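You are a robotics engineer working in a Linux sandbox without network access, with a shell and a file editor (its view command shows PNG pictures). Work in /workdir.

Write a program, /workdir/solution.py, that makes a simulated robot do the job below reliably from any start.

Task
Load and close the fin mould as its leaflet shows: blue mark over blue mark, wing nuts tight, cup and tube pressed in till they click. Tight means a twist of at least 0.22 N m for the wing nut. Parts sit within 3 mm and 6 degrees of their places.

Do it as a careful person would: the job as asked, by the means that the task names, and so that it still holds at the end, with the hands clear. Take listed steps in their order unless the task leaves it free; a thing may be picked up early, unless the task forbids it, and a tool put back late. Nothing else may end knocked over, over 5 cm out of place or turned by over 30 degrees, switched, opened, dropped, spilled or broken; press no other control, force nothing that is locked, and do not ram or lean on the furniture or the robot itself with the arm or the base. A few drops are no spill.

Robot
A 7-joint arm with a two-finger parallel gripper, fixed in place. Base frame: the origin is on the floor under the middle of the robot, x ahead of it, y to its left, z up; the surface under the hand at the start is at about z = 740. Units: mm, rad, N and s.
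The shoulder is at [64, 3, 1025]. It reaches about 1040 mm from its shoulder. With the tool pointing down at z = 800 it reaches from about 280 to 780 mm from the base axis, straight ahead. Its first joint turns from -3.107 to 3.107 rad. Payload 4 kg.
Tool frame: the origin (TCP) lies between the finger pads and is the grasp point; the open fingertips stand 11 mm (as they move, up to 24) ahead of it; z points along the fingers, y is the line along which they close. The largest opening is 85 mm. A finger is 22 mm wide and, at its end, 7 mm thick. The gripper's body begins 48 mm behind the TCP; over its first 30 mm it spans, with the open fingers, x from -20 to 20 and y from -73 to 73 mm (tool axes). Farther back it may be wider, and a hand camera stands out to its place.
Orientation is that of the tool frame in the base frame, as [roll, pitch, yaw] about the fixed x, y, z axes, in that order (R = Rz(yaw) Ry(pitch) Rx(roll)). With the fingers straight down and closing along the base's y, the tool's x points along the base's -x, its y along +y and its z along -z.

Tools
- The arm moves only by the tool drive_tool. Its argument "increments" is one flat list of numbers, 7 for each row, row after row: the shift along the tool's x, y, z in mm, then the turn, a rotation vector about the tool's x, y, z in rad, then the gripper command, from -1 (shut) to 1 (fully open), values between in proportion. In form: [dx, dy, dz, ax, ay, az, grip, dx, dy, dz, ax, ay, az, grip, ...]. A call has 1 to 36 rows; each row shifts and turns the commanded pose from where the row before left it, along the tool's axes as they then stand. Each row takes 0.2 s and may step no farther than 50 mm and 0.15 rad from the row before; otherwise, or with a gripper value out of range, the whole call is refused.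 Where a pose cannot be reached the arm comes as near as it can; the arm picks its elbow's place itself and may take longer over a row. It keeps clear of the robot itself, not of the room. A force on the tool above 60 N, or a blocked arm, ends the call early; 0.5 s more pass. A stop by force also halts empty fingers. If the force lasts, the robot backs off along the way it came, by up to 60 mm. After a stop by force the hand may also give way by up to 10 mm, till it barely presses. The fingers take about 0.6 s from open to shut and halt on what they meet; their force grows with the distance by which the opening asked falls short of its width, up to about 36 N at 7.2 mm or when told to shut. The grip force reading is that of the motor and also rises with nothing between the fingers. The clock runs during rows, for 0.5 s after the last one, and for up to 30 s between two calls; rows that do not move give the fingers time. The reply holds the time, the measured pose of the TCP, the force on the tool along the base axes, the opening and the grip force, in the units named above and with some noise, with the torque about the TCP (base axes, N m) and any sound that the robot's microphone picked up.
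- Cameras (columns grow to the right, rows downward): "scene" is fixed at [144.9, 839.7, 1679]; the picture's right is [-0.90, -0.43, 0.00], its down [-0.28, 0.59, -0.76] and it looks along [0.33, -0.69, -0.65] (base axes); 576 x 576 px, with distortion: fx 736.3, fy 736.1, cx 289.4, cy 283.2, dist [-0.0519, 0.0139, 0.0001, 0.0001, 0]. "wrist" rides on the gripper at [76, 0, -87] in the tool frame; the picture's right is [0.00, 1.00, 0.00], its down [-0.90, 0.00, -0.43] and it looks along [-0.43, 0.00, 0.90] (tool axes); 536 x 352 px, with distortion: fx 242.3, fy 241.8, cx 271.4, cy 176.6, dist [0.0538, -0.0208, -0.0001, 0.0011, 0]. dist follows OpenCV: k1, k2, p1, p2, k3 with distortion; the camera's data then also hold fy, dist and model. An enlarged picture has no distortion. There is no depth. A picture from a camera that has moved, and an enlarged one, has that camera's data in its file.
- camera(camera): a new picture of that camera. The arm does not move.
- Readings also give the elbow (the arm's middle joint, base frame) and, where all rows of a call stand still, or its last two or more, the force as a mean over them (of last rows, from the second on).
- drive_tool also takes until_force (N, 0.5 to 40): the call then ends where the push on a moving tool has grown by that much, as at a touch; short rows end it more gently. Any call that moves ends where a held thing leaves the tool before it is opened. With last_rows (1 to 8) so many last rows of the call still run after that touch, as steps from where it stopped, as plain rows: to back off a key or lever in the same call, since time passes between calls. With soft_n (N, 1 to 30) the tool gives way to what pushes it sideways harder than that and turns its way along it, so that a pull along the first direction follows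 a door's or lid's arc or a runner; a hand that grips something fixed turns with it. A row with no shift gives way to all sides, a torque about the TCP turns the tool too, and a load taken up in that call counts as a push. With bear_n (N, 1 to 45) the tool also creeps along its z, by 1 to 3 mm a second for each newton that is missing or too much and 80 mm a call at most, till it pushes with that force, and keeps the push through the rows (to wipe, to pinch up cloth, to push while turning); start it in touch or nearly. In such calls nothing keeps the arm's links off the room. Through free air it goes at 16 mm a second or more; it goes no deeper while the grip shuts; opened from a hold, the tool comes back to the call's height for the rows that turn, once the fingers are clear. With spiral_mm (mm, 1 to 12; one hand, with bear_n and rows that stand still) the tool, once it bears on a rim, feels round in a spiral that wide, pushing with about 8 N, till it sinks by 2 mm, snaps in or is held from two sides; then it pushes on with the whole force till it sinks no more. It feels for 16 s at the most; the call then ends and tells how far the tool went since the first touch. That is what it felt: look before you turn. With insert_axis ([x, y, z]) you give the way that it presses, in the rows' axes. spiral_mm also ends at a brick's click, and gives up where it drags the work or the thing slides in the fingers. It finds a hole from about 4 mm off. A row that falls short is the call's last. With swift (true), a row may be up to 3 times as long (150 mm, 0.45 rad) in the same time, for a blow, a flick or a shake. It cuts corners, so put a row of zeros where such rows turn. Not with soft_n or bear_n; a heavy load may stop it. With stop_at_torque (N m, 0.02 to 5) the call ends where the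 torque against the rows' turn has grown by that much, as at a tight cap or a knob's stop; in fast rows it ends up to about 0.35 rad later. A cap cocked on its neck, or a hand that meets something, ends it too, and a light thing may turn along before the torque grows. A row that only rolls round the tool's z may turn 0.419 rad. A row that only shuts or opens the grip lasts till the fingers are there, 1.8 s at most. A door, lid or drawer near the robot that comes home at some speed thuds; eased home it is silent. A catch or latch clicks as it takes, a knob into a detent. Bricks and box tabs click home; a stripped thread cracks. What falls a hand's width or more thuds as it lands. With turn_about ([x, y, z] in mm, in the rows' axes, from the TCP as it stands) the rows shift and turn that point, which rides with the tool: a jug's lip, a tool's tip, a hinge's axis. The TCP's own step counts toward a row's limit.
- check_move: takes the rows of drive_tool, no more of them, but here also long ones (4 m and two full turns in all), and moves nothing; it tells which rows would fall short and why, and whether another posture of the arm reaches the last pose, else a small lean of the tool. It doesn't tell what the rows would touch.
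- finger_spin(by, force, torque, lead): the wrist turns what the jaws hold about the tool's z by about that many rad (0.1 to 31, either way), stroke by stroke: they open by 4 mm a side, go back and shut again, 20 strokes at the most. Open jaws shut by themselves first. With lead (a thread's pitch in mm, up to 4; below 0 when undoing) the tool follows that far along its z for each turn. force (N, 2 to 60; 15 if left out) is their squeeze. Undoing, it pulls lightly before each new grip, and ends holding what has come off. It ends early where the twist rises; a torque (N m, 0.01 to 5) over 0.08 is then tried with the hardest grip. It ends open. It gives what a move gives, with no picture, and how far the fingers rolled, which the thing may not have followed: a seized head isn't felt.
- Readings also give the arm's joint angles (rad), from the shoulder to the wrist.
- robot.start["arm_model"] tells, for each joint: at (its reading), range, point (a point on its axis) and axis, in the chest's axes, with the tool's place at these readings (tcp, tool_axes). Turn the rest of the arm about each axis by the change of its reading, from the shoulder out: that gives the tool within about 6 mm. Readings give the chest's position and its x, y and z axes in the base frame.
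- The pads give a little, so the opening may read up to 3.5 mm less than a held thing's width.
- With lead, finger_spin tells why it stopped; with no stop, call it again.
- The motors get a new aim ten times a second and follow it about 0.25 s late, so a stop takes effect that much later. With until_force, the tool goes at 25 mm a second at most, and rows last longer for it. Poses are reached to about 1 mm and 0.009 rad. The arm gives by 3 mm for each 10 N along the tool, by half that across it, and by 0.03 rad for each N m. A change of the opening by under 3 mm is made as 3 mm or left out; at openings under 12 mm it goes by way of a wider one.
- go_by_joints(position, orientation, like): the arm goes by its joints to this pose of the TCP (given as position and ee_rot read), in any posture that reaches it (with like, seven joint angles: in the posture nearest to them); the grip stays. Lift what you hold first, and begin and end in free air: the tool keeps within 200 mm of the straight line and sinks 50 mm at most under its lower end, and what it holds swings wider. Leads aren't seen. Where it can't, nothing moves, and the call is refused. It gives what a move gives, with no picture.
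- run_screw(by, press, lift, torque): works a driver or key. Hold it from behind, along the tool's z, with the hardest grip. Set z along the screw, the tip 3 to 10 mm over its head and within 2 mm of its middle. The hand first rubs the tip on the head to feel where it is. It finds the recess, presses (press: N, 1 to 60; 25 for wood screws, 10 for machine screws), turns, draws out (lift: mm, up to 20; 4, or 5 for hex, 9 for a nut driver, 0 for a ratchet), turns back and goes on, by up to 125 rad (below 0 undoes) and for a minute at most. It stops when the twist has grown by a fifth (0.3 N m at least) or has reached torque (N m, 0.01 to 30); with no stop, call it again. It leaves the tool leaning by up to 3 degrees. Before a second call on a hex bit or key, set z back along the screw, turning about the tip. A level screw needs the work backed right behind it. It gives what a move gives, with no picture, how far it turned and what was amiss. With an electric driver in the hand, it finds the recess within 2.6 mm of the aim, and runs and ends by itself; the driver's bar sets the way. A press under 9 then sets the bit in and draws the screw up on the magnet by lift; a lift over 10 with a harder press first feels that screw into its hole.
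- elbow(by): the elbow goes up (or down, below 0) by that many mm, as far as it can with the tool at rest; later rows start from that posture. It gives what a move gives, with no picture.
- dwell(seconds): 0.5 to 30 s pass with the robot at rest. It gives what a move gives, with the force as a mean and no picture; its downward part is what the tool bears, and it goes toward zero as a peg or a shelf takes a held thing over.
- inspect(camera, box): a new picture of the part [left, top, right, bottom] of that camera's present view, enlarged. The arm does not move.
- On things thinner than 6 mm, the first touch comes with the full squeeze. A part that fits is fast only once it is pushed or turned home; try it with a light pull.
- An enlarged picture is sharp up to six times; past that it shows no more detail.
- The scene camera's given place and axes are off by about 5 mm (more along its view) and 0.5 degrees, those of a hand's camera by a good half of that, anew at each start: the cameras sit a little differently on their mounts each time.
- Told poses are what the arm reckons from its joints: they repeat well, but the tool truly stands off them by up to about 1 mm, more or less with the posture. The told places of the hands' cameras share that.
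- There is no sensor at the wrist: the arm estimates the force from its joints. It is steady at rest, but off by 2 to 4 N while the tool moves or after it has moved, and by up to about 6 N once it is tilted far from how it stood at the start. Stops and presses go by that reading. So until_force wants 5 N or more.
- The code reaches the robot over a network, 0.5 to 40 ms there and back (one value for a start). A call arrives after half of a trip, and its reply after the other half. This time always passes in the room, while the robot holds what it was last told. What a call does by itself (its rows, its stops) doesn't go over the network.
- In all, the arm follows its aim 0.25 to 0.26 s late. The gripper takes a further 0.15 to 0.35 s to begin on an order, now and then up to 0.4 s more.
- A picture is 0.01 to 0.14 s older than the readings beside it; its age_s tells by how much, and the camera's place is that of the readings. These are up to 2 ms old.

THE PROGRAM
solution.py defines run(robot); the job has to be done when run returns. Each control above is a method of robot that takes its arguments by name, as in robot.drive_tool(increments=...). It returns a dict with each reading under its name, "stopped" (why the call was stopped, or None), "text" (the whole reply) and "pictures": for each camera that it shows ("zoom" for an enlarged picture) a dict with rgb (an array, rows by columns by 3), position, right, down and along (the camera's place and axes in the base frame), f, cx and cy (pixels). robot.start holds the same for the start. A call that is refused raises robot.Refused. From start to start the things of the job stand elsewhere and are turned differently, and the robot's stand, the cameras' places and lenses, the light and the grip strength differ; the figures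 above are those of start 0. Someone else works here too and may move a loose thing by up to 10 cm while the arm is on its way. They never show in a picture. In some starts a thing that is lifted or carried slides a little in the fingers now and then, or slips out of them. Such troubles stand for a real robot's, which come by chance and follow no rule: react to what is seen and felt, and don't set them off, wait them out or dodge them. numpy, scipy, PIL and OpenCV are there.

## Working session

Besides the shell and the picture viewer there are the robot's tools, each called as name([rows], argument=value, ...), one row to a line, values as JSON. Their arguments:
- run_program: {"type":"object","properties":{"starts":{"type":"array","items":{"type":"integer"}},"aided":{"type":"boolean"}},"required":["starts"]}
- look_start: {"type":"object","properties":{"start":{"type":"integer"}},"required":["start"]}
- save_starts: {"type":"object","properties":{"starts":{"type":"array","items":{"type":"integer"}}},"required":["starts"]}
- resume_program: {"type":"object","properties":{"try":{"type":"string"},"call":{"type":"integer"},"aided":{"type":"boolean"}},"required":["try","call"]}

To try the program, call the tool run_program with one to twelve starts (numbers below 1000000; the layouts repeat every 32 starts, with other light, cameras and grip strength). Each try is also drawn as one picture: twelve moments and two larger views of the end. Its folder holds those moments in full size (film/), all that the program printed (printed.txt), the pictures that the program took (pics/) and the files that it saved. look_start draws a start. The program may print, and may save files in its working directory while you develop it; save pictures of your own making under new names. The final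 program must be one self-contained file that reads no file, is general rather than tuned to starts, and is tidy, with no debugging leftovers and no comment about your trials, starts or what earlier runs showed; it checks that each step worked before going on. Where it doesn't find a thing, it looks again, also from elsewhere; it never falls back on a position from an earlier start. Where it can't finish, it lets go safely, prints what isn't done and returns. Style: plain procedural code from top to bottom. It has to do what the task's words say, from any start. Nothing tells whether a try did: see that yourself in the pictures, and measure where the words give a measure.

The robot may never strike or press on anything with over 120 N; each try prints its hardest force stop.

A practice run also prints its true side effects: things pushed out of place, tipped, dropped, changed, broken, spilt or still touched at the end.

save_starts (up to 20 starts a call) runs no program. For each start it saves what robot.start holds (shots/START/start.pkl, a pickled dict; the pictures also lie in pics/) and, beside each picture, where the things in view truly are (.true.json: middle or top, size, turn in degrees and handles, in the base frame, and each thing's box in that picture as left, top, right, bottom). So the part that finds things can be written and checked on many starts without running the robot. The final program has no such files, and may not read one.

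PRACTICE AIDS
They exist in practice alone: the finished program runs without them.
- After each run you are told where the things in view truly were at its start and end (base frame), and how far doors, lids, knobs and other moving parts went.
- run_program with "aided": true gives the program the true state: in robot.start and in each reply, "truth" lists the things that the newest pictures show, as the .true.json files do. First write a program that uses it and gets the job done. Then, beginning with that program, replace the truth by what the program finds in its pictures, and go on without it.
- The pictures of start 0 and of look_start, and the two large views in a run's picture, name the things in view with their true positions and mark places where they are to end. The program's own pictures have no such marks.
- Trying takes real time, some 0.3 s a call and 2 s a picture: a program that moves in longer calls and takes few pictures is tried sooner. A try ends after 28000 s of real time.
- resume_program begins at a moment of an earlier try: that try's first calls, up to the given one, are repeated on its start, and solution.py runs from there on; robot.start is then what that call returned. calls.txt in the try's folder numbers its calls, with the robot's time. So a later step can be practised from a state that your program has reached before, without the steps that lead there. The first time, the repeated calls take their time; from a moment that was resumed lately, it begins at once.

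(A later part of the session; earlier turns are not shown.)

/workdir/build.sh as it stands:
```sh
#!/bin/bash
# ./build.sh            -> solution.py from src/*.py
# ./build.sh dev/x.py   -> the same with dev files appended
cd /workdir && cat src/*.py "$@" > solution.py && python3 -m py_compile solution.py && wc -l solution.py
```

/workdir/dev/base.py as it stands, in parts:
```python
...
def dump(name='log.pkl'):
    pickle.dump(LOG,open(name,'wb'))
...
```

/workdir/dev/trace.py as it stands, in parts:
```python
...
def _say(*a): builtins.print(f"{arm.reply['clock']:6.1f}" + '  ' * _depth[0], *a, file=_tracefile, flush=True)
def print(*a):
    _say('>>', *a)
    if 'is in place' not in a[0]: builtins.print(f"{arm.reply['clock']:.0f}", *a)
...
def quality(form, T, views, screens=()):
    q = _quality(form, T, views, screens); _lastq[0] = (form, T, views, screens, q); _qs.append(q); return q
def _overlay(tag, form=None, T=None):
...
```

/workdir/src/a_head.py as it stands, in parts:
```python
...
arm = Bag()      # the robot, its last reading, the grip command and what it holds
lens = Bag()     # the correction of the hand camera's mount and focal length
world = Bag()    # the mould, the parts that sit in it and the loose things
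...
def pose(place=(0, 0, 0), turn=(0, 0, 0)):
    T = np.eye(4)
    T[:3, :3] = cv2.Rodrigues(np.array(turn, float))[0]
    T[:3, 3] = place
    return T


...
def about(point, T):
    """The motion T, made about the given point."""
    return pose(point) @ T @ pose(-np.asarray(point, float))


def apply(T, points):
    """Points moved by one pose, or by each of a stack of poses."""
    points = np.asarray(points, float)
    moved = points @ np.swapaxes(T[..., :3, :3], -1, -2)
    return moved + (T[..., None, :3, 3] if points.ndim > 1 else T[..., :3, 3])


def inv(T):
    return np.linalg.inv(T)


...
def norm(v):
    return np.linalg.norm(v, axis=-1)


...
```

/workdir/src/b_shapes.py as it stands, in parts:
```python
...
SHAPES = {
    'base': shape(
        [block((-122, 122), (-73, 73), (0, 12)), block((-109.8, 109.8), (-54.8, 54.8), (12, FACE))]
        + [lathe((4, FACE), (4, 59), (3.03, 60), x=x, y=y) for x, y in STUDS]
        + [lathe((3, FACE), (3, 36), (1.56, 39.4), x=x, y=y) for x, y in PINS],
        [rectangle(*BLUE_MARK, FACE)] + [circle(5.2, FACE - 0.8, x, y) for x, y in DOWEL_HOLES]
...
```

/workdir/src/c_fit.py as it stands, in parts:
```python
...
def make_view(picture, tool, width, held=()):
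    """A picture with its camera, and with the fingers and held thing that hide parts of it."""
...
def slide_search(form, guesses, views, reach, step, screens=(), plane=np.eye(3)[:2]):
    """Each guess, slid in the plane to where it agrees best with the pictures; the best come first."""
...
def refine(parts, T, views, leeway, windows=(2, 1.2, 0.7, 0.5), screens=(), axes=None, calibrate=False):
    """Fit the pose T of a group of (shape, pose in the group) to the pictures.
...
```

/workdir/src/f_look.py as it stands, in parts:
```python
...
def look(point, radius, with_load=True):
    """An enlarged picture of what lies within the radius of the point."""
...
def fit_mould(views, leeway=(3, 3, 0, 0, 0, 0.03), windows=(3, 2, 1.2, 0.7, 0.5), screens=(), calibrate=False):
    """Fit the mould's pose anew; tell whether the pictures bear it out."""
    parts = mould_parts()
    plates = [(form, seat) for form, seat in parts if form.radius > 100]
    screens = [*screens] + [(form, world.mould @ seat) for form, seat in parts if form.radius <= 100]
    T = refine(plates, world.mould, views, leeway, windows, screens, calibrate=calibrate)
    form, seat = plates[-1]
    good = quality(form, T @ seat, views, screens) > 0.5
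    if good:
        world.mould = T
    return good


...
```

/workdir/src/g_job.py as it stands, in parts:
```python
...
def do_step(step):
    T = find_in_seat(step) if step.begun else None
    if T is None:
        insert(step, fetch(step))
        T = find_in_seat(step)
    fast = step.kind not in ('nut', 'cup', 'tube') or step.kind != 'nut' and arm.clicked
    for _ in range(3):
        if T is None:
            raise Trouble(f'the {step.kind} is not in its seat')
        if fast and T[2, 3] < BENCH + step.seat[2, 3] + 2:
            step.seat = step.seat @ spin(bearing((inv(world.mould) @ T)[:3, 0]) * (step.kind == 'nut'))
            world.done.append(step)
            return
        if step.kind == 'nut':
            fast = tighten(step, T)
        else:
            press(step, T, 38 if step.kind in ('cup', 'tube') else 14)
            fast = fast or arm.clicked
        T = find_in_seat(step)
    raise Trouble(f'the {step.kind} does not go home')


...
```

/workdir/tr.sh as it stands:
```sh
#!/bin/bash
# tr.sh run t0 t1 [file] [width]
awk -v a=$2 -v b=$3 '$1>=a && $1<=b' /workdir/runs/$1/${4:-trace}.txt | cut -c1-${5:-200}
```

```bash
cd /workdir && sed -i 's/good = quality(form, T @ seat, views, screens) > 0.5$/good = quality(form, T @ seat, views, screens) > 0.35/' src/f_look.py && sed -i 's/if fast and T\[2, 3\] < BENCH + step.seat\[2, 3\] + 2:/if fast and T[2, 3] < BENCH + step.seat[2, 3] + 4:/' src/g_job.py && cat > dev/collect.py <<'EOF'


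# ================================================================ DEV COLLECT (aided)
NAMES = dict(dowel='steel dowel', bush='brass bush', core='green fin core', top='mould top', nut='wing nut', cup='red pouring cup', tube='white vent tube')
_log = []; _last_truth = [None]
def _record(pic, tag, truth):
    _log.append(dict(png=cv2.imencode('.png', pic['rgb'])[1], pic={k: v for k, v in pic.items() if k != 'rgb'}, tool=arm.tool, width=arm.width, clock=arm.reply['clock'], tag=tag,
                     held=(arm.held.kind, arm.held.T) if arm.held else None, truth=truth, mould=world.mould, done=[(s.kind, s.seat) for s in world.done],
                     loose=[(t.kind, t.T) for t in world.loose], lens=(lens.mount, lens.scale), joints=arm.reply['joint angles']))
def photo(box, with_load=True):
    reply = arm.robot.inspect(camera='wrist', box=[float(edge) for edge in box])
    picture = reply['pictures']['zoom']; _last_truth[0] = reply.get('truth')
    names = [f.name for f in traceback.extract_stack()[:-1] if f.name[0] not in '_<' and f.name not in ('g', 'look', 'run', 'do_step')]
    if 'scan' not in names: _record(picture, '/'.join(names[-3:]), reply.get('truth'))
    held = [(SHAPES[arm.held.kind], arm.tool @ arm.held.T)] if arm.held and with_load else []
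    return make_view(picture, arm.tool, arm.width, held)
def _held_truth(truth):
    c = [t for t in truth or [] if t['name'] == NAMES[arm.held.kind]]
    if not c: return None
    t = min(c, key=lambda t: norm(np.array(t['centre']) - arm.tool[:3, 3]))
    return apply(inv(arm.tool), t['centre']), t
_note2 = note
def note(reply):
    _note2(reply)
    if getattr(arm, 'held', None) and reply.get('truth'):
        h = _held_truth(reply['truth'])
        if h:
            T = arm.tool @ arm.held.T
            _detail.write(f"{reply['clock']:6.1f}    TRUTH {arm.held.kind} in tool {h[0]} belief {apply(arm.held.T, SHAPES[arm.held.kind].middle)} tilt {h[1]['tilt']} vs {np.degrees(np.arccos(np.clip(T[2,2],-1,1))):.0f} yaw {h[1]['yaw']}\n")
_scene = [None]
def _scene_zoom(point, radius):
    c = arm.robot.start['pictures']['scene']; d = point - np.array(c['position'])
    x, y, z = (d @ np.array(c[k]) for k in ('right', 'down', 'along'))
    u = np.array([c['cx'], c['cy']]) + c['f'] * np.array([x, y]) / z; half = max(48, radius * c['f'] / z)
    u = np.clip(u, half, 576 - half)
    reply = arm.robot.inspect(camera='scene', box=[float(v) for v in (*(u - half), *(u + half))])
    _record(reply['pictures']['zoom'], 'scene', reply.get('truth'))
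def measure_load(may_have_slid=True):
    form = SHAPES[arm.held.kind]
    T = arm.tool @ arm.held.T
    view = look(apply(T, form.middle), min(form.radius + 10, 100), with_load=False)
    h = _held_truth(_last_truth[0])
    fit = refine([(form, np.eye(4))], T, [view], (0.3, 0.4, 0.1, 0.004, 0.004, 0.02), axes=arm.tool)
    word = ''
    if not may_have_slid: arm.held.c0 = h[0] if h else None
    elif h is not None and arm.held.c0 is not None:
        tilt = np.degrees(np.arccos(np.clip(T[2, 2], -1, 1)))
        if norm(h[0] - arm.held.c0) > 2.4 or abs(abs(h[1]['tilt'] - 90) - abs(tilt - 90)) > 3:
            word = f'SLID by {h[0] - arm.held.c0} tilt {h[1]["tilt"]} vs {tilt:.0f}'
            builtins.print(f"{arm.reply['clock']:.0f}", arm.held.kind, word)
            G = pose(arm.tool[:3, :3] @ ((h[0] - arm.held.c0) * (1, 0, 1))) @ T; m = apply(G, form.middle)
            swung = [about(m, pose(turn=arm.tool[:3, 1] * a)) @ G for a in np.arange(-.6, .61, .02)]
            swung = [S for S in swung if abs(abs(np.degrees(np.arccos(np.clip(S[2, 2], -1, 1))) - 90) - abs(h[1]['tilt'] - 90)) < 1.5] or [G]
            G = slide_search(form, swung, [view], 1, 1.0, plane=arm.tool[:3, (0, 2)].T)[0]
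            fit = refine([(form, np.eye(4))], G, [view], (0.7, 0.5, 0.5, 0.01, 0.01, 0.03), axes=arm.tool)
            arm.held.c0 = h[0]
            _scene_zoom(apply(fit, form.middle), form.radius + 20)
    quality(form, fit, [view])
    arm.held.T = inv(arm.tool) @ fit
    _say('measure_load', arm.held.kind, arm.held.T[:3, 3], 'z', arm.held.T[:3, 2], 'truth-belief', h[0] - apply(arm.held.T, form.middle) if h else None, word, _overlay('load'))
_run2 = run
def run(robot):
    _run2(robot)
    pickle.dump(_log, open('log.pkl', 'wb'))
EOF
./build.sh dev/trace.py dev/collect.py
```

```text
1501 solution.py
```

run_program(starts=[0,1,2,6,9,18], aided=true)

```text
start 0: the program ran to its end; ended at 781 s after 570 calls; force stops 0; side effects: none; picture: runs/015_start0/film.png
truly, at the start (base frame, mm): fin mould middle [557.0, 45.0, 770.0], turned -9.0 degrees; steel dowel middle [747.0, 23.0, 758.0], turned -100.0 degrees; steel dowel middle [532.0, -172.0, 758.0], turned 136.0 degrees; brass bush middle [731.0, -106.0, 749.0], turned 168.0 degrees; brass bush middle [785.0, -183.0, 749.0], turned -48.0 degrees; green fin core middle [494.0, -294.0, 749.0], turned 116.0 degrees; mould top middle [606.0, 224.0, 764.0], turned 6.0 degrees; wing nut middle [792.0, -377.0, 751.0], turned 68.0 degrees; wing nut middle [627.0, -280.0, 751.0], turned 11.0 degrees; red pouring cup middle [636.0, -188.0, 755.0], turned 77.0 degrees; white vent tube middle [705.0, -298.0, 775.0], turned -90.0 degrees
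truly, at the end (base frame, mm): fin mould middle [557.0, 45.0, 770.0], turned -9.0 degrees; steel dowel middle [652.0, 65.0, 776.0], turned -133.0 degrees; steel dowel middle [475.0, 95.0, 776.0], turned 164.0 degrees; mould top middle [558.0, 44.0, 798.0], turned -9.0 degrees; wing nut middle [649.0, 21.0, 803.0], turned 81.0 degrees; wing nut middle [463.0, 52.0, 803.0], turned 76.0 degrees; red pouring cup middle [507.0, 44.0, 804.0], turned 59.0 degrees; white vent tube middle [611.0, 48.0, 809.0], turned -91.0 degrees; fin mould leaflet middle [956.0, -87.0, 873.0], turned -95.0 degrees; drilled block middle [705.0, -280.0, 749.0], turned -90.0 degrees
truly, parts that move: brown mailer left inner wall turns from 90 (shut) to 0 (open) degrees: 0 at the start, 0 to 0 on the way, 0 at the end; brown mailer left wall top turns from 90 (shut) to 0 (open) degrees: 0 at the start, 0 to 0 on the way, 0 at the end; brown mailer left outer wall turns from 90 (shut) to 0 (open) degrees: -0 at the start, -0 to -0 on the way, -0 at the end
157 core SLID by [-0.3  -2.27  0.76] tilt 0 vs 0
419 nut SLID by [0.26 0.54 2.89] tilt 1 vs 0
698 At the cup: the arm fell short of a pose
781 The mould is loaded and closed.

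start 1: the program ran to its end; ended at 673 s after 618 calls; force stops 0; side effects: none; picture: runs/015_start1/film.png
truly, at the start (base frame, mm): fin mould middle [640.0, 109.0, 770.0], turned 161.0 degrees; steel dowel middle [509.0, -38.0, 758.0], turned -146.0 degrees; steel dowel middle [428.0, 28.0, 758.0], turned -132.0 degrees; brass bush middle [434.0, -22.0, 749.0], turned -84.0 degrees; brass bush middle [460.0, 22.0, 749.0], turned 2.0 degrees; green fin core middle [427.0, -190.0, 749.0], turned -147.0 degrees; mould top middle [617.0, 407.0, 764.0], turned -123.0 degrees; wing nut middle [562.0, -167.0, 751.0], turned -154.0 degrees; wing nut middle [586.0, -85.0, 751.0], turned -89.0 degrees; red pouring cup middle [654.0, -306.0, 755.0], turned 0.0 degrees; white vent tube middle [708.0, -177.0, 775.0], turned -117.0 degrees
truly, at the end (base frame, mm): fin mould middle [640.0, 109.0, 770.0], turned 161.0 degrees; steel dowel middle [543.0, 105.0, 776.0], turned -160.0 degrees; steel dowel middle [713.0, 46.0, 776.0], turned -131.0 degrees; brass bush middle [689.0, 107.0, 774.0], turned 84.0 degrees; green fin core middle [640.0, 111.0, 774.0], turned 160.0 degrees; mould top middle [640.0, 109.0, 798.0], turned 161.0 degrees; wing nut middle [731.0, 86.0, 803.0], turned -98.0 degrees; wing nut middle [567.0, 2.0, 751.0], turned -74.0 degrees; red pouring cup middle [654.0, -306.0, 755.0], turned 0.0 degrees; white vent tube middle [708.0, -177.0, 775.0], turned -117.0 degrees; drilled block middle [716.0, -161.0, 749.0], turned -117.0 degrees; fin mould leaflet middle [926.0, 58.0, 873.0], turned -97.0 degrees; black cleat middle [635.0, -380.0, 748.0], turned 5.0 degrees; zinc anode middle [515.0, -380.0, 748.0], turned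 -10.0 degrees
truly, parts that move: brown mailer left inner wall turns from 90 (shut) to 0 (open) degrees: 0 at the start, 0 to 0 on the way, 0 at the end; brown mailer left wall top turns from 90 (shut) to 0 (open) degrees: 0 at the start, 0 to 0 on the way, 0 at the end; brown mailer left outer wall turns from 90 (shut) to 0 (open) degrees: -0 at the start, -0 to -0 on the way, -0 at the end
167 core SLID by [ 4.87 -1.47  1.16] tilt 1 vs 0
410 At the nut: the mould is not where it was
472 At the nut: the mould is not where it was
526 At the nut: the mould is not where it was
530 nut SLID by [-0.41  0.65  2.8 ] tilt 0 vs 0
581 nut SLID by [-0.25 -0.51  2.5 ] tilt 0 vs 0
581 At the nut: the mould is not where it was
632 At the nut: the nut slipped out of the fingers
672 At the nut: the nut slipped out of the fingers
673 Not done: nut, cup, tube

start 2: the program ran to its end; ended at 695 s after 507 calls; force stops 0; side effects: none; picture: runs/015_start2/film.png
truly, at the start (base frame, mm): fin mould middle [571.0, 60.0, 770.0], turned -180.0 degrees; steel dowel middle [761.0, -273.0, 758.0], turned 166.0 degrees; steel dowel middle [728.0, -41.0, 758.0], turned 112.0 degrees; brass bush middle [543.0, -222.0, 749.0], turned -87.0 degrees; brass bush middle [744.0, 25.0, 749.0], turned -168.0 degrees; green fin core middle [494.0, -119.0, 749.0], turned 148.0 degrees; mould top middle [586.0, 351.0, 764.0], turned -75.0 degrees; wing nut middle [639.0, -157.0, 751.0], turned -109.0 degrees; wing nut middle [493.0, -233.0, 751.0], turned -49.0 degrees; red pouring cup middle [758.0, -228.0, 755.0], turned 100.0 degrees; white vent tube middle [704.0, -192.0, 775.0], turned -91.0 degrees
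truly, at the end (base frame, mm): fin mould middle [572.0, 61.0, 770.0], turned -180.0 degrees; steel dowel middle [662.0, 25.0, 776.0], turned 160.0 degrees; steel dowel middle [482.0, 25.0, 776.0], turned 82.0 degrees; green fin core middle [571.0, 62.0, 774.0], turned -180.0 degrees; mould top middle [572.0, 61.0, 798.0], turned -180.0 degrees; wing nut middle [478.0, 69.0, 803.0], turned -86.0 degrees; wing nut middle [666.0, 69.0, 803.0], turned 97.0 degrees; red pouring cup middle [622.0, 69.0, 804.0], turned -58.0 degrees; white vent tube middle [520.0, 48.0, 809.0], turned -72.0 degrees; drilled block middle [704.0, -173.0, 749.0], turned -91.0 degrees; fin mould leaflet middle [936.0, -52.0, 873.0], turned -98.0 degrees
truly, parts that move: brown mailer left inner wall turns from 90 (shut) to 0 (open) degrees: 0 at the start, 0 to 0 on the way, 0 at the end; brown mailer left wall top turns from 90 (shut) to 0 (open) degrees: 0 at the start, 0 to 0 on the way, 0 at the end; brown mailer left outer wall turns from 90 (shut) to 0 (open) degrees: -0 at the start, -0 to -0 on the way, -0 at the end
696 The mould is loaded and closed.

start 6: the program ran to its end; ended at 909 s after 666 calls; force stops 0; side effects: none; picture: runs/015_start6/film.png
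truly, at the start (base frame, mm): fin mould middle [553.0, 96.0, 770.0], turned -16.0 degrees; steel dowel middle [647.0, -151.0, 758.0], turned 140.0 degrees; steel dowel middle [545.0, -86.0, 758.0], turned -110.0 degrees; brass bush middle [501.0, -327.0, 749.0], turned 176.0 degrees; brass bush middle [491.0, -361.0, 749.0], turned 107.0 degrees; green fin core middle [495.0, -207.0, 749.0], turned -133.0 degrees; mould top middle [516.0, 346.0, 764.0], turned -168.0 degrees; wing nut middle [800.0, -19.0, 751.0], turned 2.0 degrees; wing nut middle [629.0, -337.0, 751.0], turned 87.0 degrees; red pouring cup middle [759.0, -337.0, 755.0], turned 101.0 degrees; white vent tube middle [740.0, -223.0, 775.0], turned -83.0 degrees
truly, at the end (base frame, mm): fin mould middle [553.0, 95.0, 770.0], turned -15.0 degrees; steel dowel middle [477.0, 154.0, 776.0], turned 161.0 degrees; steel dowel middle [650.0, 106.0, 776.0], turned -120.0 degrees; mould top middle [554.0, 95.0, 798.0], turned -15.0 degrees; wing nut middle [642.0, 62.0, 803.0], turned 91.0 degrees; wing nut middle [461.0, 113.0, 803.0], turned -79.0 degrees; red pouring cup middle [504.0, 101.0, 804.0], turned 67.0 degrees; white vent tube middle [608.0, 94.0, 809.0], turned -94.0 degrees; fin mould leaflet middle [977.0, 74.0, 873.0], turned -92.0 degrees; drilled block middle [739.0, -206.0, 749.0], turned -82.0 degrees
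truly, parts that move: brown mailer left inner wall turns from 90 (shut) to 0 (open) degrees: 0 at the start, 0 to 0 on the way, 0 at the end; brown mailer left wall top turns from 90 (shut) to 0 (open) degrees: 0 at the start, 0 to 0 on the way, 0 at the end; brown mailer left outer wall turns from 90 (shut) to 0 (open) degrees: -0 at the start, -0 to -0 on the way, -0 at the end; brown mailer left lid wing turns from 90 (shut) to 0 (open) degrees: 0 at the start, 0 to 0 on the way, 0 at the end
179 core SLID by [-0.31 -0.1   2.3 ] tilt 4 vs 0
236 At the nut: the fingers did not close on the nut
808 At the cup: the arm fell short of a pose
909 The mould is loaded and closed.

start 9: the program ran to its end; ended at 792 s after 555 calls; force stops 0; side effects: none; picture: runs/015_start9/film.png
truly, at the start (base frame, mm): fin mould middle [607.0, 53.0, 770.0], turned -177.0 degrees; steel dowel middle [460.0, -263.0, 758.0], turned -45.0 degrees; steel dowel middle [503.0, -204.0, 758.0], turned 157.0 degrees; brass bush middle [444.0, -137.0, 749.0], turned 144.0 degrees; brass bush middle [568.0, -121.0, 749.0], turned -90.0 degrees; green fin core middle [407.0, -369.0, 749.0], turned 121.0 degrees; mould top middle [448.0, 249.0, 764.0], turned 22.0 degrees; wing nut middle [512.0, -349.0, 751.0], turned -82.0 degrees; wing nut middle [584.0, -199.0, 751.0], turned 72.0 degrees; red pouring cup middle [720.0, -144.0, 755.0], turned -97.0 degrees; white vent tube middle [611.0, -361.0, 775.0], turned -72.0 degrees; drilled block middle [605.0, -344.0, 749.0], turned -72.0 degrees
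truly, at the end (base frame, mm): fin mould middle [602.0, 52.0, 770.0], turned -177.0 degrees; steel dowel middle [694.0, 20.0, 776.0], turned -8.0 degrees; steel dowel middle [514.0, 11.0, 776.0], turned -174.0 degrees; mould top middle [601.0, 52.0, 798.0], turned -177.0 degrees; wing nut middle [696.0, 64.0, 803.0], turned 35.0 degrees; wing nut middle [508.0, 55.0, 803.0], turned -84.0 degrees; red pouring cup middle [651.0, 62.0, 804.0], turned 87.0 degrees; white vent tube middle [550.0, 36.0, 809.0], turned -75.0 degrees; fin mould leaflet middle [911.0, 3.0, 873.0], turned -94.0 degrees; drilled block middle [605.0, -344.0, 749.0], turned -72.0 degrees
truly, parts that move: brown mailer left inner wall turns from 90 (shut) to 0 (open) degrees: 0 at the start, 0 to 0 on the way, 0 at the end; brown mailer left lid wing turns from 90 (shut) to 0 (open) degrees: 0 at the start, 0 to 0 on the way, 0 at the end
446 At the nut: the mould is not where it was
792 The mould is loaded and closed.

start 18: the program ran to its end; ended at 967 s after 683 calls; force stops 0; side effects: none; picture: runs/015_start18/film.png
truly, at the start (base frame, mm): fin mould middle [680.0, 15.0, 770.0], turned -30.0 degrees; steel dowel middle [642.0, -207.0, 758.0], turned -1.0 degrees; steel dowel middle [404.0, -180.0, 758.0], turned -161.0 degrees; brass bush middle [517.0, -166.0, 749.0], turned -170.0 degrees; brass bush middle [637.0, -354.0, 749.0], turned 152.0 degrees; green fin core middle [495.0, -319.0, 749.0], turned -6.0 degrees; mould top middle [564.0, 352.0, 764.0], turned 27.0 degrees; wing nut middle [525.0, -231.0, 751.0], turned -169.0 degrees; wing nut middle [820.0, -166.0, 751.0], turned -82.0 degrees; red pouring cup middle [745.0, -164.0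, 755.0], turned 180.0 degrees; white vent tube middle [705.0, -248.0, 775.0], turned -90.0 degrees; drilled block middle [705.0, -230.0, 749.0], turned -90.0 degrees
truly, at the end (base frame, mm): fin mould middle [668.0, 15.0, 770.0], turned -36.0 degrees; steel dowel middle [762.0, -9.0, 776.0], turned 20.0 degrees; steel dowel middle [617.0, 97.0, 776.0], turned -137.0 degrees; mould top middle [668.0, 15.0, 798.0], turned -36.0 degrees; wing nut middle [587.0, 64.0, 803.0], turned -101.0 degrees; wing nut middle [739.0, -47.0, 803.0], turned -133.0 degrees; red pouring cup middle [623.0, 38.0, 804.0], turned 53.0 degrees; white vent tube middle [717.0, -5.0, 809.0], turned -128.0 degrees; fin mould leaflet middle [968.0, -76.0, 873.0], turned -90.0 degrees; drilled block middle [705.0, -230.0, 749.0], turned -90.0 degrees
truly, parts that move: brown mailer left inner wall turns from 90 (shut) to 0 (open) degrees: 0 at the start, 0 to 0 on the way, 0 at the end; brown mailer left wall top turns from 90 (shut) to 0 (open) degrees: 0 at the start, 0 to 0 on the way, 0 at the end; brown mailer left outer wall turns from 90 (shut) to 0 (open) degrees: -0 at the start, -0 to -0 on the way, -0 at the end
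753 At the tube: the mould is not where it was
820 tube SLID by [-6.07 -0.1   0.56] tilt 3 vs 1
822 tube SLID by [ 0.79 -0.02  0.29] tilt 8 vs 0
856 tube SLID by [ 0.11  0.29 -3.8 ] tilt 2 vs 1
872 At the tube: the tube does not go in
967 The mould is loaded and closed.
```

```bash
cd /workdir && for s in 0 1 2 6 9 18; do echo == $s; grep TRUTH runs/015_start$s/detail.txt | python3 -c "
import sys,re,numpy as np
last=None
for l in sys.stdin:
    m=re.match(r'\s*([\d.]+)\s+TRUTH (\w+) in tool \[(.*?)\] belief \[(.*?)\] tilt (\S+) vs (\S+) yaw (\S+)',l)
    t,k=float(m[1]),m[2]; c=np.array(m[3].split(),float); b=np.array(m[4].split(),float)
    if last is None or last[0]!=k or t-last[2]>20 or np.linalg.norm(c-last[1])>1.7 or abs(float(m[5])-float(m[6])-last[3])>2:
        print(t,k,c,'d',(c-b).round(1),'tilt',m[5],m[6]); last=[k,c,t,float(m[5])-float(m[6])]
    last[2]=t
" | head -60; done
```

```text
== 0
60.1 dowel [-1.34 -0.3  23.6 ] d [-0.9 -0.4 -0.1] tilt 0 0
83.5 dowel [-0.18 -0.71 26.2 ] d [-0.9 -1.2  2.2] tilt 1 0
105.7 bush [-9.25e+00 -1.00e-02  2.63e+01] d [-0.2 -0.6 -0.6] tilt 1 0
126.5 bush [ 0.19 -0.93 25.6 ] d [ 0.3 -1.3 -0.5] tilt 1 0
156.9 core [20.55 -0.88 21.3 ] d [ 0.4 -0.6  0.3] tilt 0 0
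182.1 top [-2.58 -1.16 24.7 ] d [-0.6 -1.6 -0.1] tilt 0 0
211.6 nut [-1.91 -0.48 19.36] d [-0.3 -0.8 -0.2] tilt 1 0
234.6 nut [ 0.82  0.48 17.7 ] d [ 0.8 -0.  -0.8] tilt 1 0
418.6 nut [ 0.71  0.18 20.8 ] d [ 0.5 -0.3  3.2] tilt 1 0
437.1 nut [-1.430e+00  2.000e-02  2.074e+01] d [-1.   0.4  0.2] tilt 0 1
618.3 cup [-5.3  -1.01 11.7 ] d [ 0.8 -1.6  0.1] tilt 89 90
649.6 cup [ 4.68  0.03 22.96] d [ 0.5  0.3 -0.9] tilt 34 34
758.2 tube [-1.88 -0.58 28.1 ] d [ 0.4 -0.8  0.8] tilt 0 0
== 1
58.9 dowel [ 2.18 -0.39 22.99] d [ 2.  -0.2 -1.1] tilt 0 0
86.3 dowel [ 1.1   0.22 23.1 ] d [ 1.7  0.5 -0.3] tilt 0 0
112.4 bush [ 1.48 -0.3  24.69] d [ 1.5  0.2 -0.8] tilt 1 0
138.1 bush [ 0.71  0.22 24.2 ] d [ 0.9  0.6 -1.1] tilt 0 0
167.2 core [-15.67  -0.65  22.86] d [ 4.2 -0.1  0.7] tilt 1 0
193.8 top [ 2.2   0.35 25.01] d [ 0.   1.  -0.2] tilt 0 0
223.2 nut [-0.91 -0.17 18.5 ] d [-0.9  0.5  0.2] tilt 0 0
410.1 nut [ 1.93  0.03 17.99] d [ 1.7  0.2 -0.1] tilt 0 0
472.3 nut [-0.66  0.23 17.6 ] d [-0.4  0.2 -0.4] tilt 0 0
526.0 nut [-0.96 -0.04 17.9 ] d [-1.1 -0.   0.1] tilt 0 0
530.3 nut [-1.3   0.47 20.39] d [-1.2 -0.1  2.6] tilt 0 0
580.6 nut [-0.65 -0.34 20.4 ] d [-0.6 -0.4  2.3] tilt 0 0
631.5 nut [-21.86   0.41  61.15] d [-21.7   0.5  42.4] tilt 0 0
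671.6 nut [ -7.89 -12.3   50.48] d [ -7.9 -12.5  32.1] tilt 0 0
== 2
62.1 dowel [-2.14 -0.66 27.8 ] d [ 0.5 -0.4 -0.1] tilt 1 0
86.2 dowel [ 1.90e-01 -2.00e-02  2.42e+01] d [-0.   0.4  0.2] tilt 0 0
111.2 bush [ 0.97  0.2  24.8 ] d [ 0.9  0.9 -0.8] tilt 1 0
155.9 core [-20.77   0.21  20.94] d [-0.1  0.6 -0.1] tilt 0 0
184.0 top [ 1.17  0.24 24.2 ] d [-1.   0.3  0.3] tilt 0 0
215.1 nut [ 0.82 -0.15 17.2 ] d [ 0.6  0.5 -0.8] tilt 0 0
389.0 nut [-0.48  0.41 19.1 ] d [-0.7  0.4  0.2] tilt 0 0
589.4 cup [-5.66  0.21 16.06] d [-0.   0.5  0.5] tilt 91 91
619.2 cup [-2.39 -0.08 22.48] d [-0.  -0.1  0.9] tilt 0 0
664.1 tube [-0.35 -0.24 28.5 ] d [-0.6  0.1  0.4] tilt 0 0
== 6
66.3 dowel [ 0.58 -0.23 23.2 ] d [ 0.2  0.2 -0.1] tilt 0 0
94.0 dowel [-1.13  0.23 23.4 ] d [-0.9  0.5  0.1] tilt 0 0
117.1 bush [-0.15 -0.49 26.1 ] d [-0.2  0.1 -0.5] tilt 1 0
141.4 bush [-0.07  0.34 25.7 ] d [ 0.2  0.8 -0.3] tilt 0 0
171.2 core [20.56 -0.06 20.58] d [ 0.7  0.4 -0.4] tilt 0 0
177.4 core [20.63  0.63 22.46] d [0.8 0.6 1.5] tilt 5 0
180.1 core [20.24  0.57 22.98] d [-0.8 -0.1 -0.8] tilt 0 0
207.3 top [ 0.89 -0.35 24.2 ] d [-0.7 -0.9 -0.1] tilt 0 0
288.3 nut [ 1.650e+00 -1.000e-02  1.771e+01] d [ 1.5  0.6 -0.7] tilt 0 0
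500.5 nut [-4.99  0.18 17.71] d [-0.2 -0.5 -0.3] tilt 0 0
523.1 nut [-0.78 -0.42 18.4 ] d [-0.9 -1.  -0.5] tilt 1 0
723.4 cup [-2.09 -0.52 15.67] d [-0.8 -1.3  0.3] tilt 89 89
756.2 cup [ 4.43 -0.1  21.56] d [0.3 0.4 0.9] tilt 28 27
871.7 tube [-1.51  0.08 27.22] d [-0.3 -0.2 -0.5] tilt 1 0
== 9
62.5 dowel [-1.21 -0.53 23.3 ] d [-0.8 -1.1  0.1] tilt 0 0
89.8 dowel [-0.27 -0.47 22.7 ] d [ 0.1 -1.  -0.6] tilt 1 0
112.5 bush [ 1.13  0.37 24.21] d [ 1.6  0.1 -1.1] tilt 1 0
159.8 core [-19.8   -0.38  21.  ] d [ 0.6 -0.5 -0.2] tilt 0 0
192.7 top [ 6.38  0.11 22.19] d [-0.8 -0.1  0.9] tilt 2 2
234.5 nut [ 0.02 -0.21 18.4 ] d [-0.1 -1.2 -0.2] tilt 0 0
424.5 nut [-0.26  0.35 18.5 ] d [-0.  -0.7 -0.6] tilt 0 0
681.8 cup [-5.48 -0.09 21.95] d [-1.7  0.1  1.3] tilt 0 0
707.2 cup [-1.96  0.43 20.4 ] d [-1.4  0.9  2.2] tilt 1 0
720.9 cup [-2.06  0.93 19.7 ] d [-1.1  1.2  1.5] tilt 5 0
770.8 tube [ 1.53  0.45 28.1 ] d [ 1.8  0.7 -0.2] tilt 0 0
== 18
66.6 dowel [ 0.22 -0.28 23.1 ] d [ 0.6 -0.6 -0.6] tilt 0 0
92.1 dowel [-0.82  0.35 28.74] d [ 0.7  1.  -0.2] tilt 1 0
114.4 bush [ 1.21 -0.25 25.11] d [ 1.1  0.  -0.5] tilt 1 0
159.2 core [19.71  0.44 20.64] d [ 0.1  0.7 -0.6] tilt 0 0
185.3 top [-2.42 -0.13 24.  ] d [-0.1  0.9 -0.4] tilt 0 0
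215.5 nut [-0.63 -0.11 18.4 ] d [-0.3  0.4  0.1] tilt 1 0
416.4 nut [-0.77 -0.44 19.06] d [ 0.7  0.5 -0.6] tilt 1 0
442.8 nut [-0.19 -0.04 17.6 ] d [ 0.1  0.4 -1. ] tilt 0 0
642.5 cup [ 0.04 -0.79 13.  ] d [-0.4  0.1  1.2] tilt 88 90
669.6 cup [-4.57  0.46 21.29] d [-0.2  0.8  0.3] tilt 1 0
717.7 tube [-1.79 -0.47 27.8 ] d [ 0.3 -0.3  0.4] tilt 0 0
819.5 tube [-1.000e+01  1.000e-02  3.217e+01] d [-9.8  0.   5.6] tilt 3 1
822.0 tube [-9.21 -0.   32.46] d [-3.1  0.3  6.2] tilt 8 0
823.4 tube [-9.53  0.19 33.08] d [-4.8  0.8  5.7] tilt 1 0
837.5 tube [-11.03  -0.14  32.22] d [-6.3  0.4  4.9] tilt 4 0
854.6 tube [-9.33  0.13 28.34] d [-4.6  0.7  1. ] tilt 1 1
942.7 tube [ 0.3   0.31 28.4 ] d [-0.1  0.9 -0.2] tilt 1 0
```

```bash
cd /workdir && ./tr.sh 015_start1 158 182 detail 170; ./tr.sh 015_start1 158 182 trace 200; echo; ./tr.sh 015_start6 168 186 detail 170; echo;  ./tr.sh 015_start0 412 440 trace 200
```

```text
 158.1 take/settle/glide [443.8,-177.7,769.2 h33 t0.1] F[-0.1, 0.9, 0.7] Tz-0.05 w70.3 q[0.1 0.5 1.1] g0.1 
 159.0 take/settle/glide [443.8,-177.6,769.2 h32 t0.1] F[-0.4, 0.8, 0.6] Tz-0.04 w70.3 q[0.1 0.5 1.1] g0.1 
 159.9 take/settle/glide [442.6,-177.1,770.5 h32 t0.1] F[-0.8, 0.5, 0.4] Tz-0.08 w70.3 q[0.1 0.5 1.1] g0.1 
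 161.5 take/jaws [442.9,-177.3,770.7 h32 t0.3] F[-0.4, -0.4, 2.7] Tz-0.06 w55.6 q[0.1 0.5 1.1] g24.5 
 167.2 travel [656.5,104.8,823.8 h-21 t0.2] F[-3.1, -0.8, -1.8] Tz-0.03 w55.2 q[ 0.4  1.1 -0.3] g23.6 
 167.2    TRUTH core in tool [-15.67  -0.65  22.86] belief [-19.91  -0.52  22.17] tilt 1 vs 0 yaw 158.0
 168.3 aim/travel [656.0,105.1,822.6 h-20 t0.7] F[-2.0, -1.2, -1.8] Tz0.0 w55.2 q[ 0.4  1.1 -0.3] g23.0 
 168.3    TRUTH core in tool [-15.84  -0.52  22.79] belief [-16.38  -1.05  21.9 ] tilt 1 vs 0 yaw 160.0
 169.4 aim/settle/glide [654.5,105.2,816.4 h-20 t0.4] F[-2.5, -0.2, -0.8] Tz0.0 w55.2 q[ 0.4  1.1 -0.3] g23.6 
 169.4    TRUTH core in tool [-15.49  -0.69  23.48] belief [-16.46  -1.36  21.89] tilt 1 vs 0 yaw 160.0
 170.3 aim/settle/glide [654.5,104.8,815.0 h-20 t0.8] F[-1.6, 0.1, 0.2] Tz-0.02 w55.2 q[ 0.4  1.1 -0.3] g23.3 
 170.3    TRUTH core in tool [-15.42  -1.02  23.22] belief [-16.46  -1.36  21.89] tilt 1 vs 0 yaw 160.0
 171.2 aim/settle/glide [656.2,105.2,816.4 h-20 t0.8] F[-2.2, -1.2, 0.2] Tz-0.06 w55.2 q[ 0.4  1.1 -0.3] g23.2 
 171.2    TRUTH core in tool [-15.94  -0.4   23.62] belief [-16.46  -1.36  21.89] tilt 1 vs 0 yaw 160.0
 172.1 aim/settle/glide [654.4,105.6,815.9 h-19 t0.4] F[-0.4, -0.8, -0.4] Tz-0.12 w55.2 q[ 0.4  1.1 -0.3] g23.3 
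 172.1    TRUTH core in tool [-15.24  -0.46  22.99] belief [-16.46  -1.36  21.89] tilt 1 vs 0 yaw 160.0
 174.2 sink/lower/glide [654.8,104.7,796.3 h-19 t0.1] F[-1.7, -2.7, 1.8] Tz0.15 w55.2 q[ 0.4  1.  -0.3] g23.2 
 174.2    TRUTH core in tool [-15.76  -0.2   22.27] belief [-16.46  -1.36  21.89] tilt 0 vs 1 yaw 160.0
 175.3 let_go/jaws [654.4,105.5,794.4 h-19 t0.4] F[-2.3, -0.7, 0.9] Tz-0.04 w64.0 q[ 0.4  1.1 -0.3] g0.0 
 176.7 let_go/glide [653.9,105.9,824.9 h-19 t0.4] F[-1.6, -1.7, -0.7] Tz-0.12 w64.0 q[ 0.4  1.1 -0.3] g0.0 
 178.1 find_in_seat/travel [672.8,113.0,877.2 h-0 t0.3] F[-2.1, -0.3, -1.6] Tz-0.11 w85.3 q[ 0.4  1.3 -0. ] g0.0 
 180.9 take/travel [614.7,406.2,831.4 h57 t0.2] F[-1.4, -0.5, 0.2] Tz-0.09 w32.3 q[0.1 1.4 0.4] g0.0 
 181.9 take/settle/glide [616.3,406.2,830.8 h57 t0.2] F[-1.0, 0.0, -0.2] Tz-0.05 w32.3 q[0.1 1.4 0.4] g0.1 
 161.5   measure_load core [28.08 -2.07 30.58] z [-0.    0.01 -1.  ] truth-belief [-0.62  1.34 -0.47]  q0.77 n90 #28
 161.5 take(core[467.2,-162.4,740.0 h-148 t0.0],way(c0.44 w56 o70 pick[443.5,-177.4,769.5 h32 t0.0] place[658.2,104.7,795.0 h-19 t0.0]),..) -> None [442.9,-177.3,770.7 h32 t0.3] F[-0.4, -0.4, 2.7] Tz-
 167.2 measure_load core [31.69 -1.25 29.96] z [-0.01  0.   -1.  ] truth-belief [0.72 0.39 0.96] SLID by [ 4.87 -1.47  1.16] tilt 1 vs 0 q0.76 n90 #29
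 167.2 fit_mould(..) -> True [640.4,110.7,740.0 h161 t0.0] q0.73 n163 #30
 168.3 measure_load core [31.62 -1.47 29.88] z [-0.01  0.   -1.  ] truth-belief [0.63 0.84 0.91]  q0.77 n89 #31
 168.3 fit_mould(..) -> True [640.4,110.7,740.0 h161 t0.0] q0.73 n162 #32
 174.2   lower(21.02,6) -> False [654.8,104.7,796.3 h-19 t0.1] F[-1.7, -2.7, 1.8] Tz0.15 w55.2 q[ 0.4  1.  -0.3]
 174.2 sink(core,False) -> True left 1.0
 178.1   fit_mould(..) -> True [640.5,110.6,740.0 h161 t0.0] q0.75 n284 #33
 178.1 find_in_seat(core) -> [685.0,95.5,764.4 h160 t0.3] dz -1.1 q0.83 n101 #34
 178.1 >> The core is in place.
 178.1 plan_move(top[616.9,408.1,740.0 h-123 t0.0],..,False,3.20) -> way(c0.14 w18 o32 pick[615.8,406.4,788.5 h57 t0.0] place[638.7,111.3,822.5 h-19 t0.0]) 
 180.9   recheck(top[616.9,408.1,740.0 h-123 t0.0],..,6) -> None q0.83 n193 #35

 171.2 travel [534.1,99.5,822.5 h-16 t0.3] F[-0.3, 2.3, 1.6] Tz0.13 w55.6 q[ 0.5  0.8 -0.1] g32.8 
 171.2    TRUTH core in tool [20.56 -0.06 20.58] belief [19.89 -0.47 20.98] tilt 0 vs 0 yaw -15.0
 172.2 aim/settle/glide [535.1,98.1,814.2 h-15 t0.1] F[-1.5, 1.3, 2.1] Tz0.17 w55.6 q[ 0.5  0.8 -0.1] g32.7 
 172.2    TRUTH core in tool [20.77  0.62 20.24] belief [19.83  0.02 20.98] tilt 0 vs 0 yaw -15.0
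 173.1 aim/settle/glide [535.7,99.5,815.2 h-15 t0.1] F[-2.3, 1.7, 0.5] Tz0.14 w55.6 q[ 0.5  0.8 -0.1] g32.5 
 173.1    TRUTH core in tool [20.99 -0.06 20.24] belief [19.83  0.02 20.98] tilt 0 vs 0 yaw -15.0
 174.0 aim/settle/glide [535.7,99.5,815.2 h-15 t0.1] F[-2.4, 1.6, 0.4] Tz0.17 w55.6 q[ 0.5  0.8 -0.1] g32.5 
 174.0    TRUTH core in tool [20.99 -0.06 20.24] belief [19.83  0.02 20.98] tilt 0 vs 0 yaw -15.0
 174.9 aim/settle/glide [534.6,99.0,815.1 h-15 t0.1] F[-1.8, 1.1, 1.0] Tz0.09 w55.6 q[ 0.5  0.8 -0.1] g32.7 
 174.9    TRUTH core in tool [21.22  0.39 20.14] belief [19.83  0.02 20.98] tilt 0 vs 0 yaw -15.0
 176.0 sink/lower/glide [535.2,99.3,811.9 h-15 t0.1] F[-1.2, 1.8, 0.7] Tz0.11 w55.6 q[ 0.5  0.8 -0.1] g33.2 stopped in row 3: the force on the tool changed by as much a
 176.0    TRUTH core in tool [20.72  0.84 20.94] belief [19.83  0.02 20.98] tilt 0 vs 0 yaw -15.0
 177.4 sink/lower/glide [535.3,100.0,809.5 h-15 t0.2] F[-0.9, 0.9, 1.4] Tz0.08 w55.6 q[ 0.5  0.8 -0.1] g32.4 stopped in row 4: the force on the tool changed by as much a
 177.4    TRUTH core in tool [20.63  0.63 22.46] belief [19.83  0.02 20.98] tilt 5 vs 0 yaw -15.0
 178.7 glide [534.4,99.6,821.7 h-15 t0.3] F[-1.1, 0.5, -0.3] Tz0.04 w55.6 q[ 0.5  0.8 -0.1] g32.7 
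 178.7    TRUTH core in tool [20.27  0.17 22.8 ] belief [19.83  0.02 20.98] tilt 4 vs 0 yaw -15.0
 180.1 aim/travel [532.9,99.6,823.2 h-16 t4.8] F[-1.3, 1.7, 2.0] Tz0.12 w55.6 q[ 0.5  0.7 -0.1] g32.8 
 180.1    TRUTH core in tool [20.24  0.57 22.98] belief [21.03  0.66 23.75] tilt 0 vs 0 yaw -16.0
 181.1 aim/settle/glide [532.8,100.7,815.3 h-16 t4.8] F[-0.7, 1.6, 0.8] Tz0.1 w55.6 q[ 0.5  0.7 -0.1] g32.2 
 181.1    TRUTH core in tool [20.09 -0.33 23.07] belief [21.07  0.4  23.72] tilt 0 vs 0 yaw -16.0
 182.0 aim/settle/glide [532.3,100.8,815.8 h-15 t5.1] F[0.1, 1.2, 2.1] Tz0.09 w55.6 q[ 0.5  0.7 -0.1] g32.7 
 182.0    TRUTH core in tool [20.52 -0.33 22.71] belief [21.07  0.4  23.72] tilt 1 vs 0 yaw -15.0
 182.9 aim/settle/glide [532.3,101.1,815.6 h-15 t4.8] F[-1.7, 2.5, 0.8] Tz0.08 w55.6 q[ 0.5  0.7 -0.1] g32.6 
 182.9    TRUTH core in tool [20.65  0.13 23.41] belief [21.07  0.4  23.72] tilt 0 vs 0 yaw -15.0
 183.8 aim/settle/glide [531.4,100.3,816.3 h-16 t5.1] F[-0.3, -1.1, 1.4] Tz0.07 w55.6 q[ 0.5  0.7 -0.1] g33.1 
 183.8    TRUTH core in tool [20.52  0.02 23.22] belief [21.07  0.4  23.72] tilt 1 vs 0 yaw -16.0
 185.9 sink/lower/glide [531.6,100.4,795.8 h-16 t5.1] F[-1.9, 0.9, 1.7] Tz-0.03 w55.6 q[ 0.5  0.6 -0.1] g32.7 
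 185.9    TRUTH core in tool [20.4   0.18 22.7 ] belief [21.07  0.4  23.72] tilt 1 vs 0 yaw -16.0

 413.8   measure_load nut [ 0.1   0.5  28.38] z [ 0.01 -0.   -1.  ] truth-belief [ 0.29 -0.85  0.28]  q0.55 n110 #52
 413.8 take(nut[519.9,-245.0,740.5 h-0 t0.4],way(c1.45 w15 o29 pick[519.6,-245.0,769.6 h-0 t0.4] place[648.8,20.9,821.1 h111 t0.0]),..) -> None [519.3,-245.4,768.9 h1 t0.8] F[0.3, -0.1, -0.2] Tz-0.14 
 418.6 measure_load nut [ 0.05 -0.41 31.32] z [-0.03 -0.   -1.  ] truth-belief [1.01 0.59 0.23] SLID by [0.26 0.54 2.89] tilt 1 vs 0 q0.43 n112 #53
 418.6 fit_mould(..) -> True [556.8,43.9,740.0 h-9 t0.0] q0.68 n109 #54
 420.7 measure_load nut [-0.03 -0.35 31.31] z [-0.03 -0.   -1.  ] truth-belief [1.65 1.   0.31]  q0.45 n113 #55
 420.7 fit_mould(..) -> True [557.0,42.9,740.0 h-8 t0.0] q0.68 n110 #56
 426.2   lower(8,6,2) -> True [648.8,22.1,831.8 h111 t1.4] F[-1.3, -1.2, -1.1] Tz-0.16 w15.1 q[-0.4  1.1  1.7]
```

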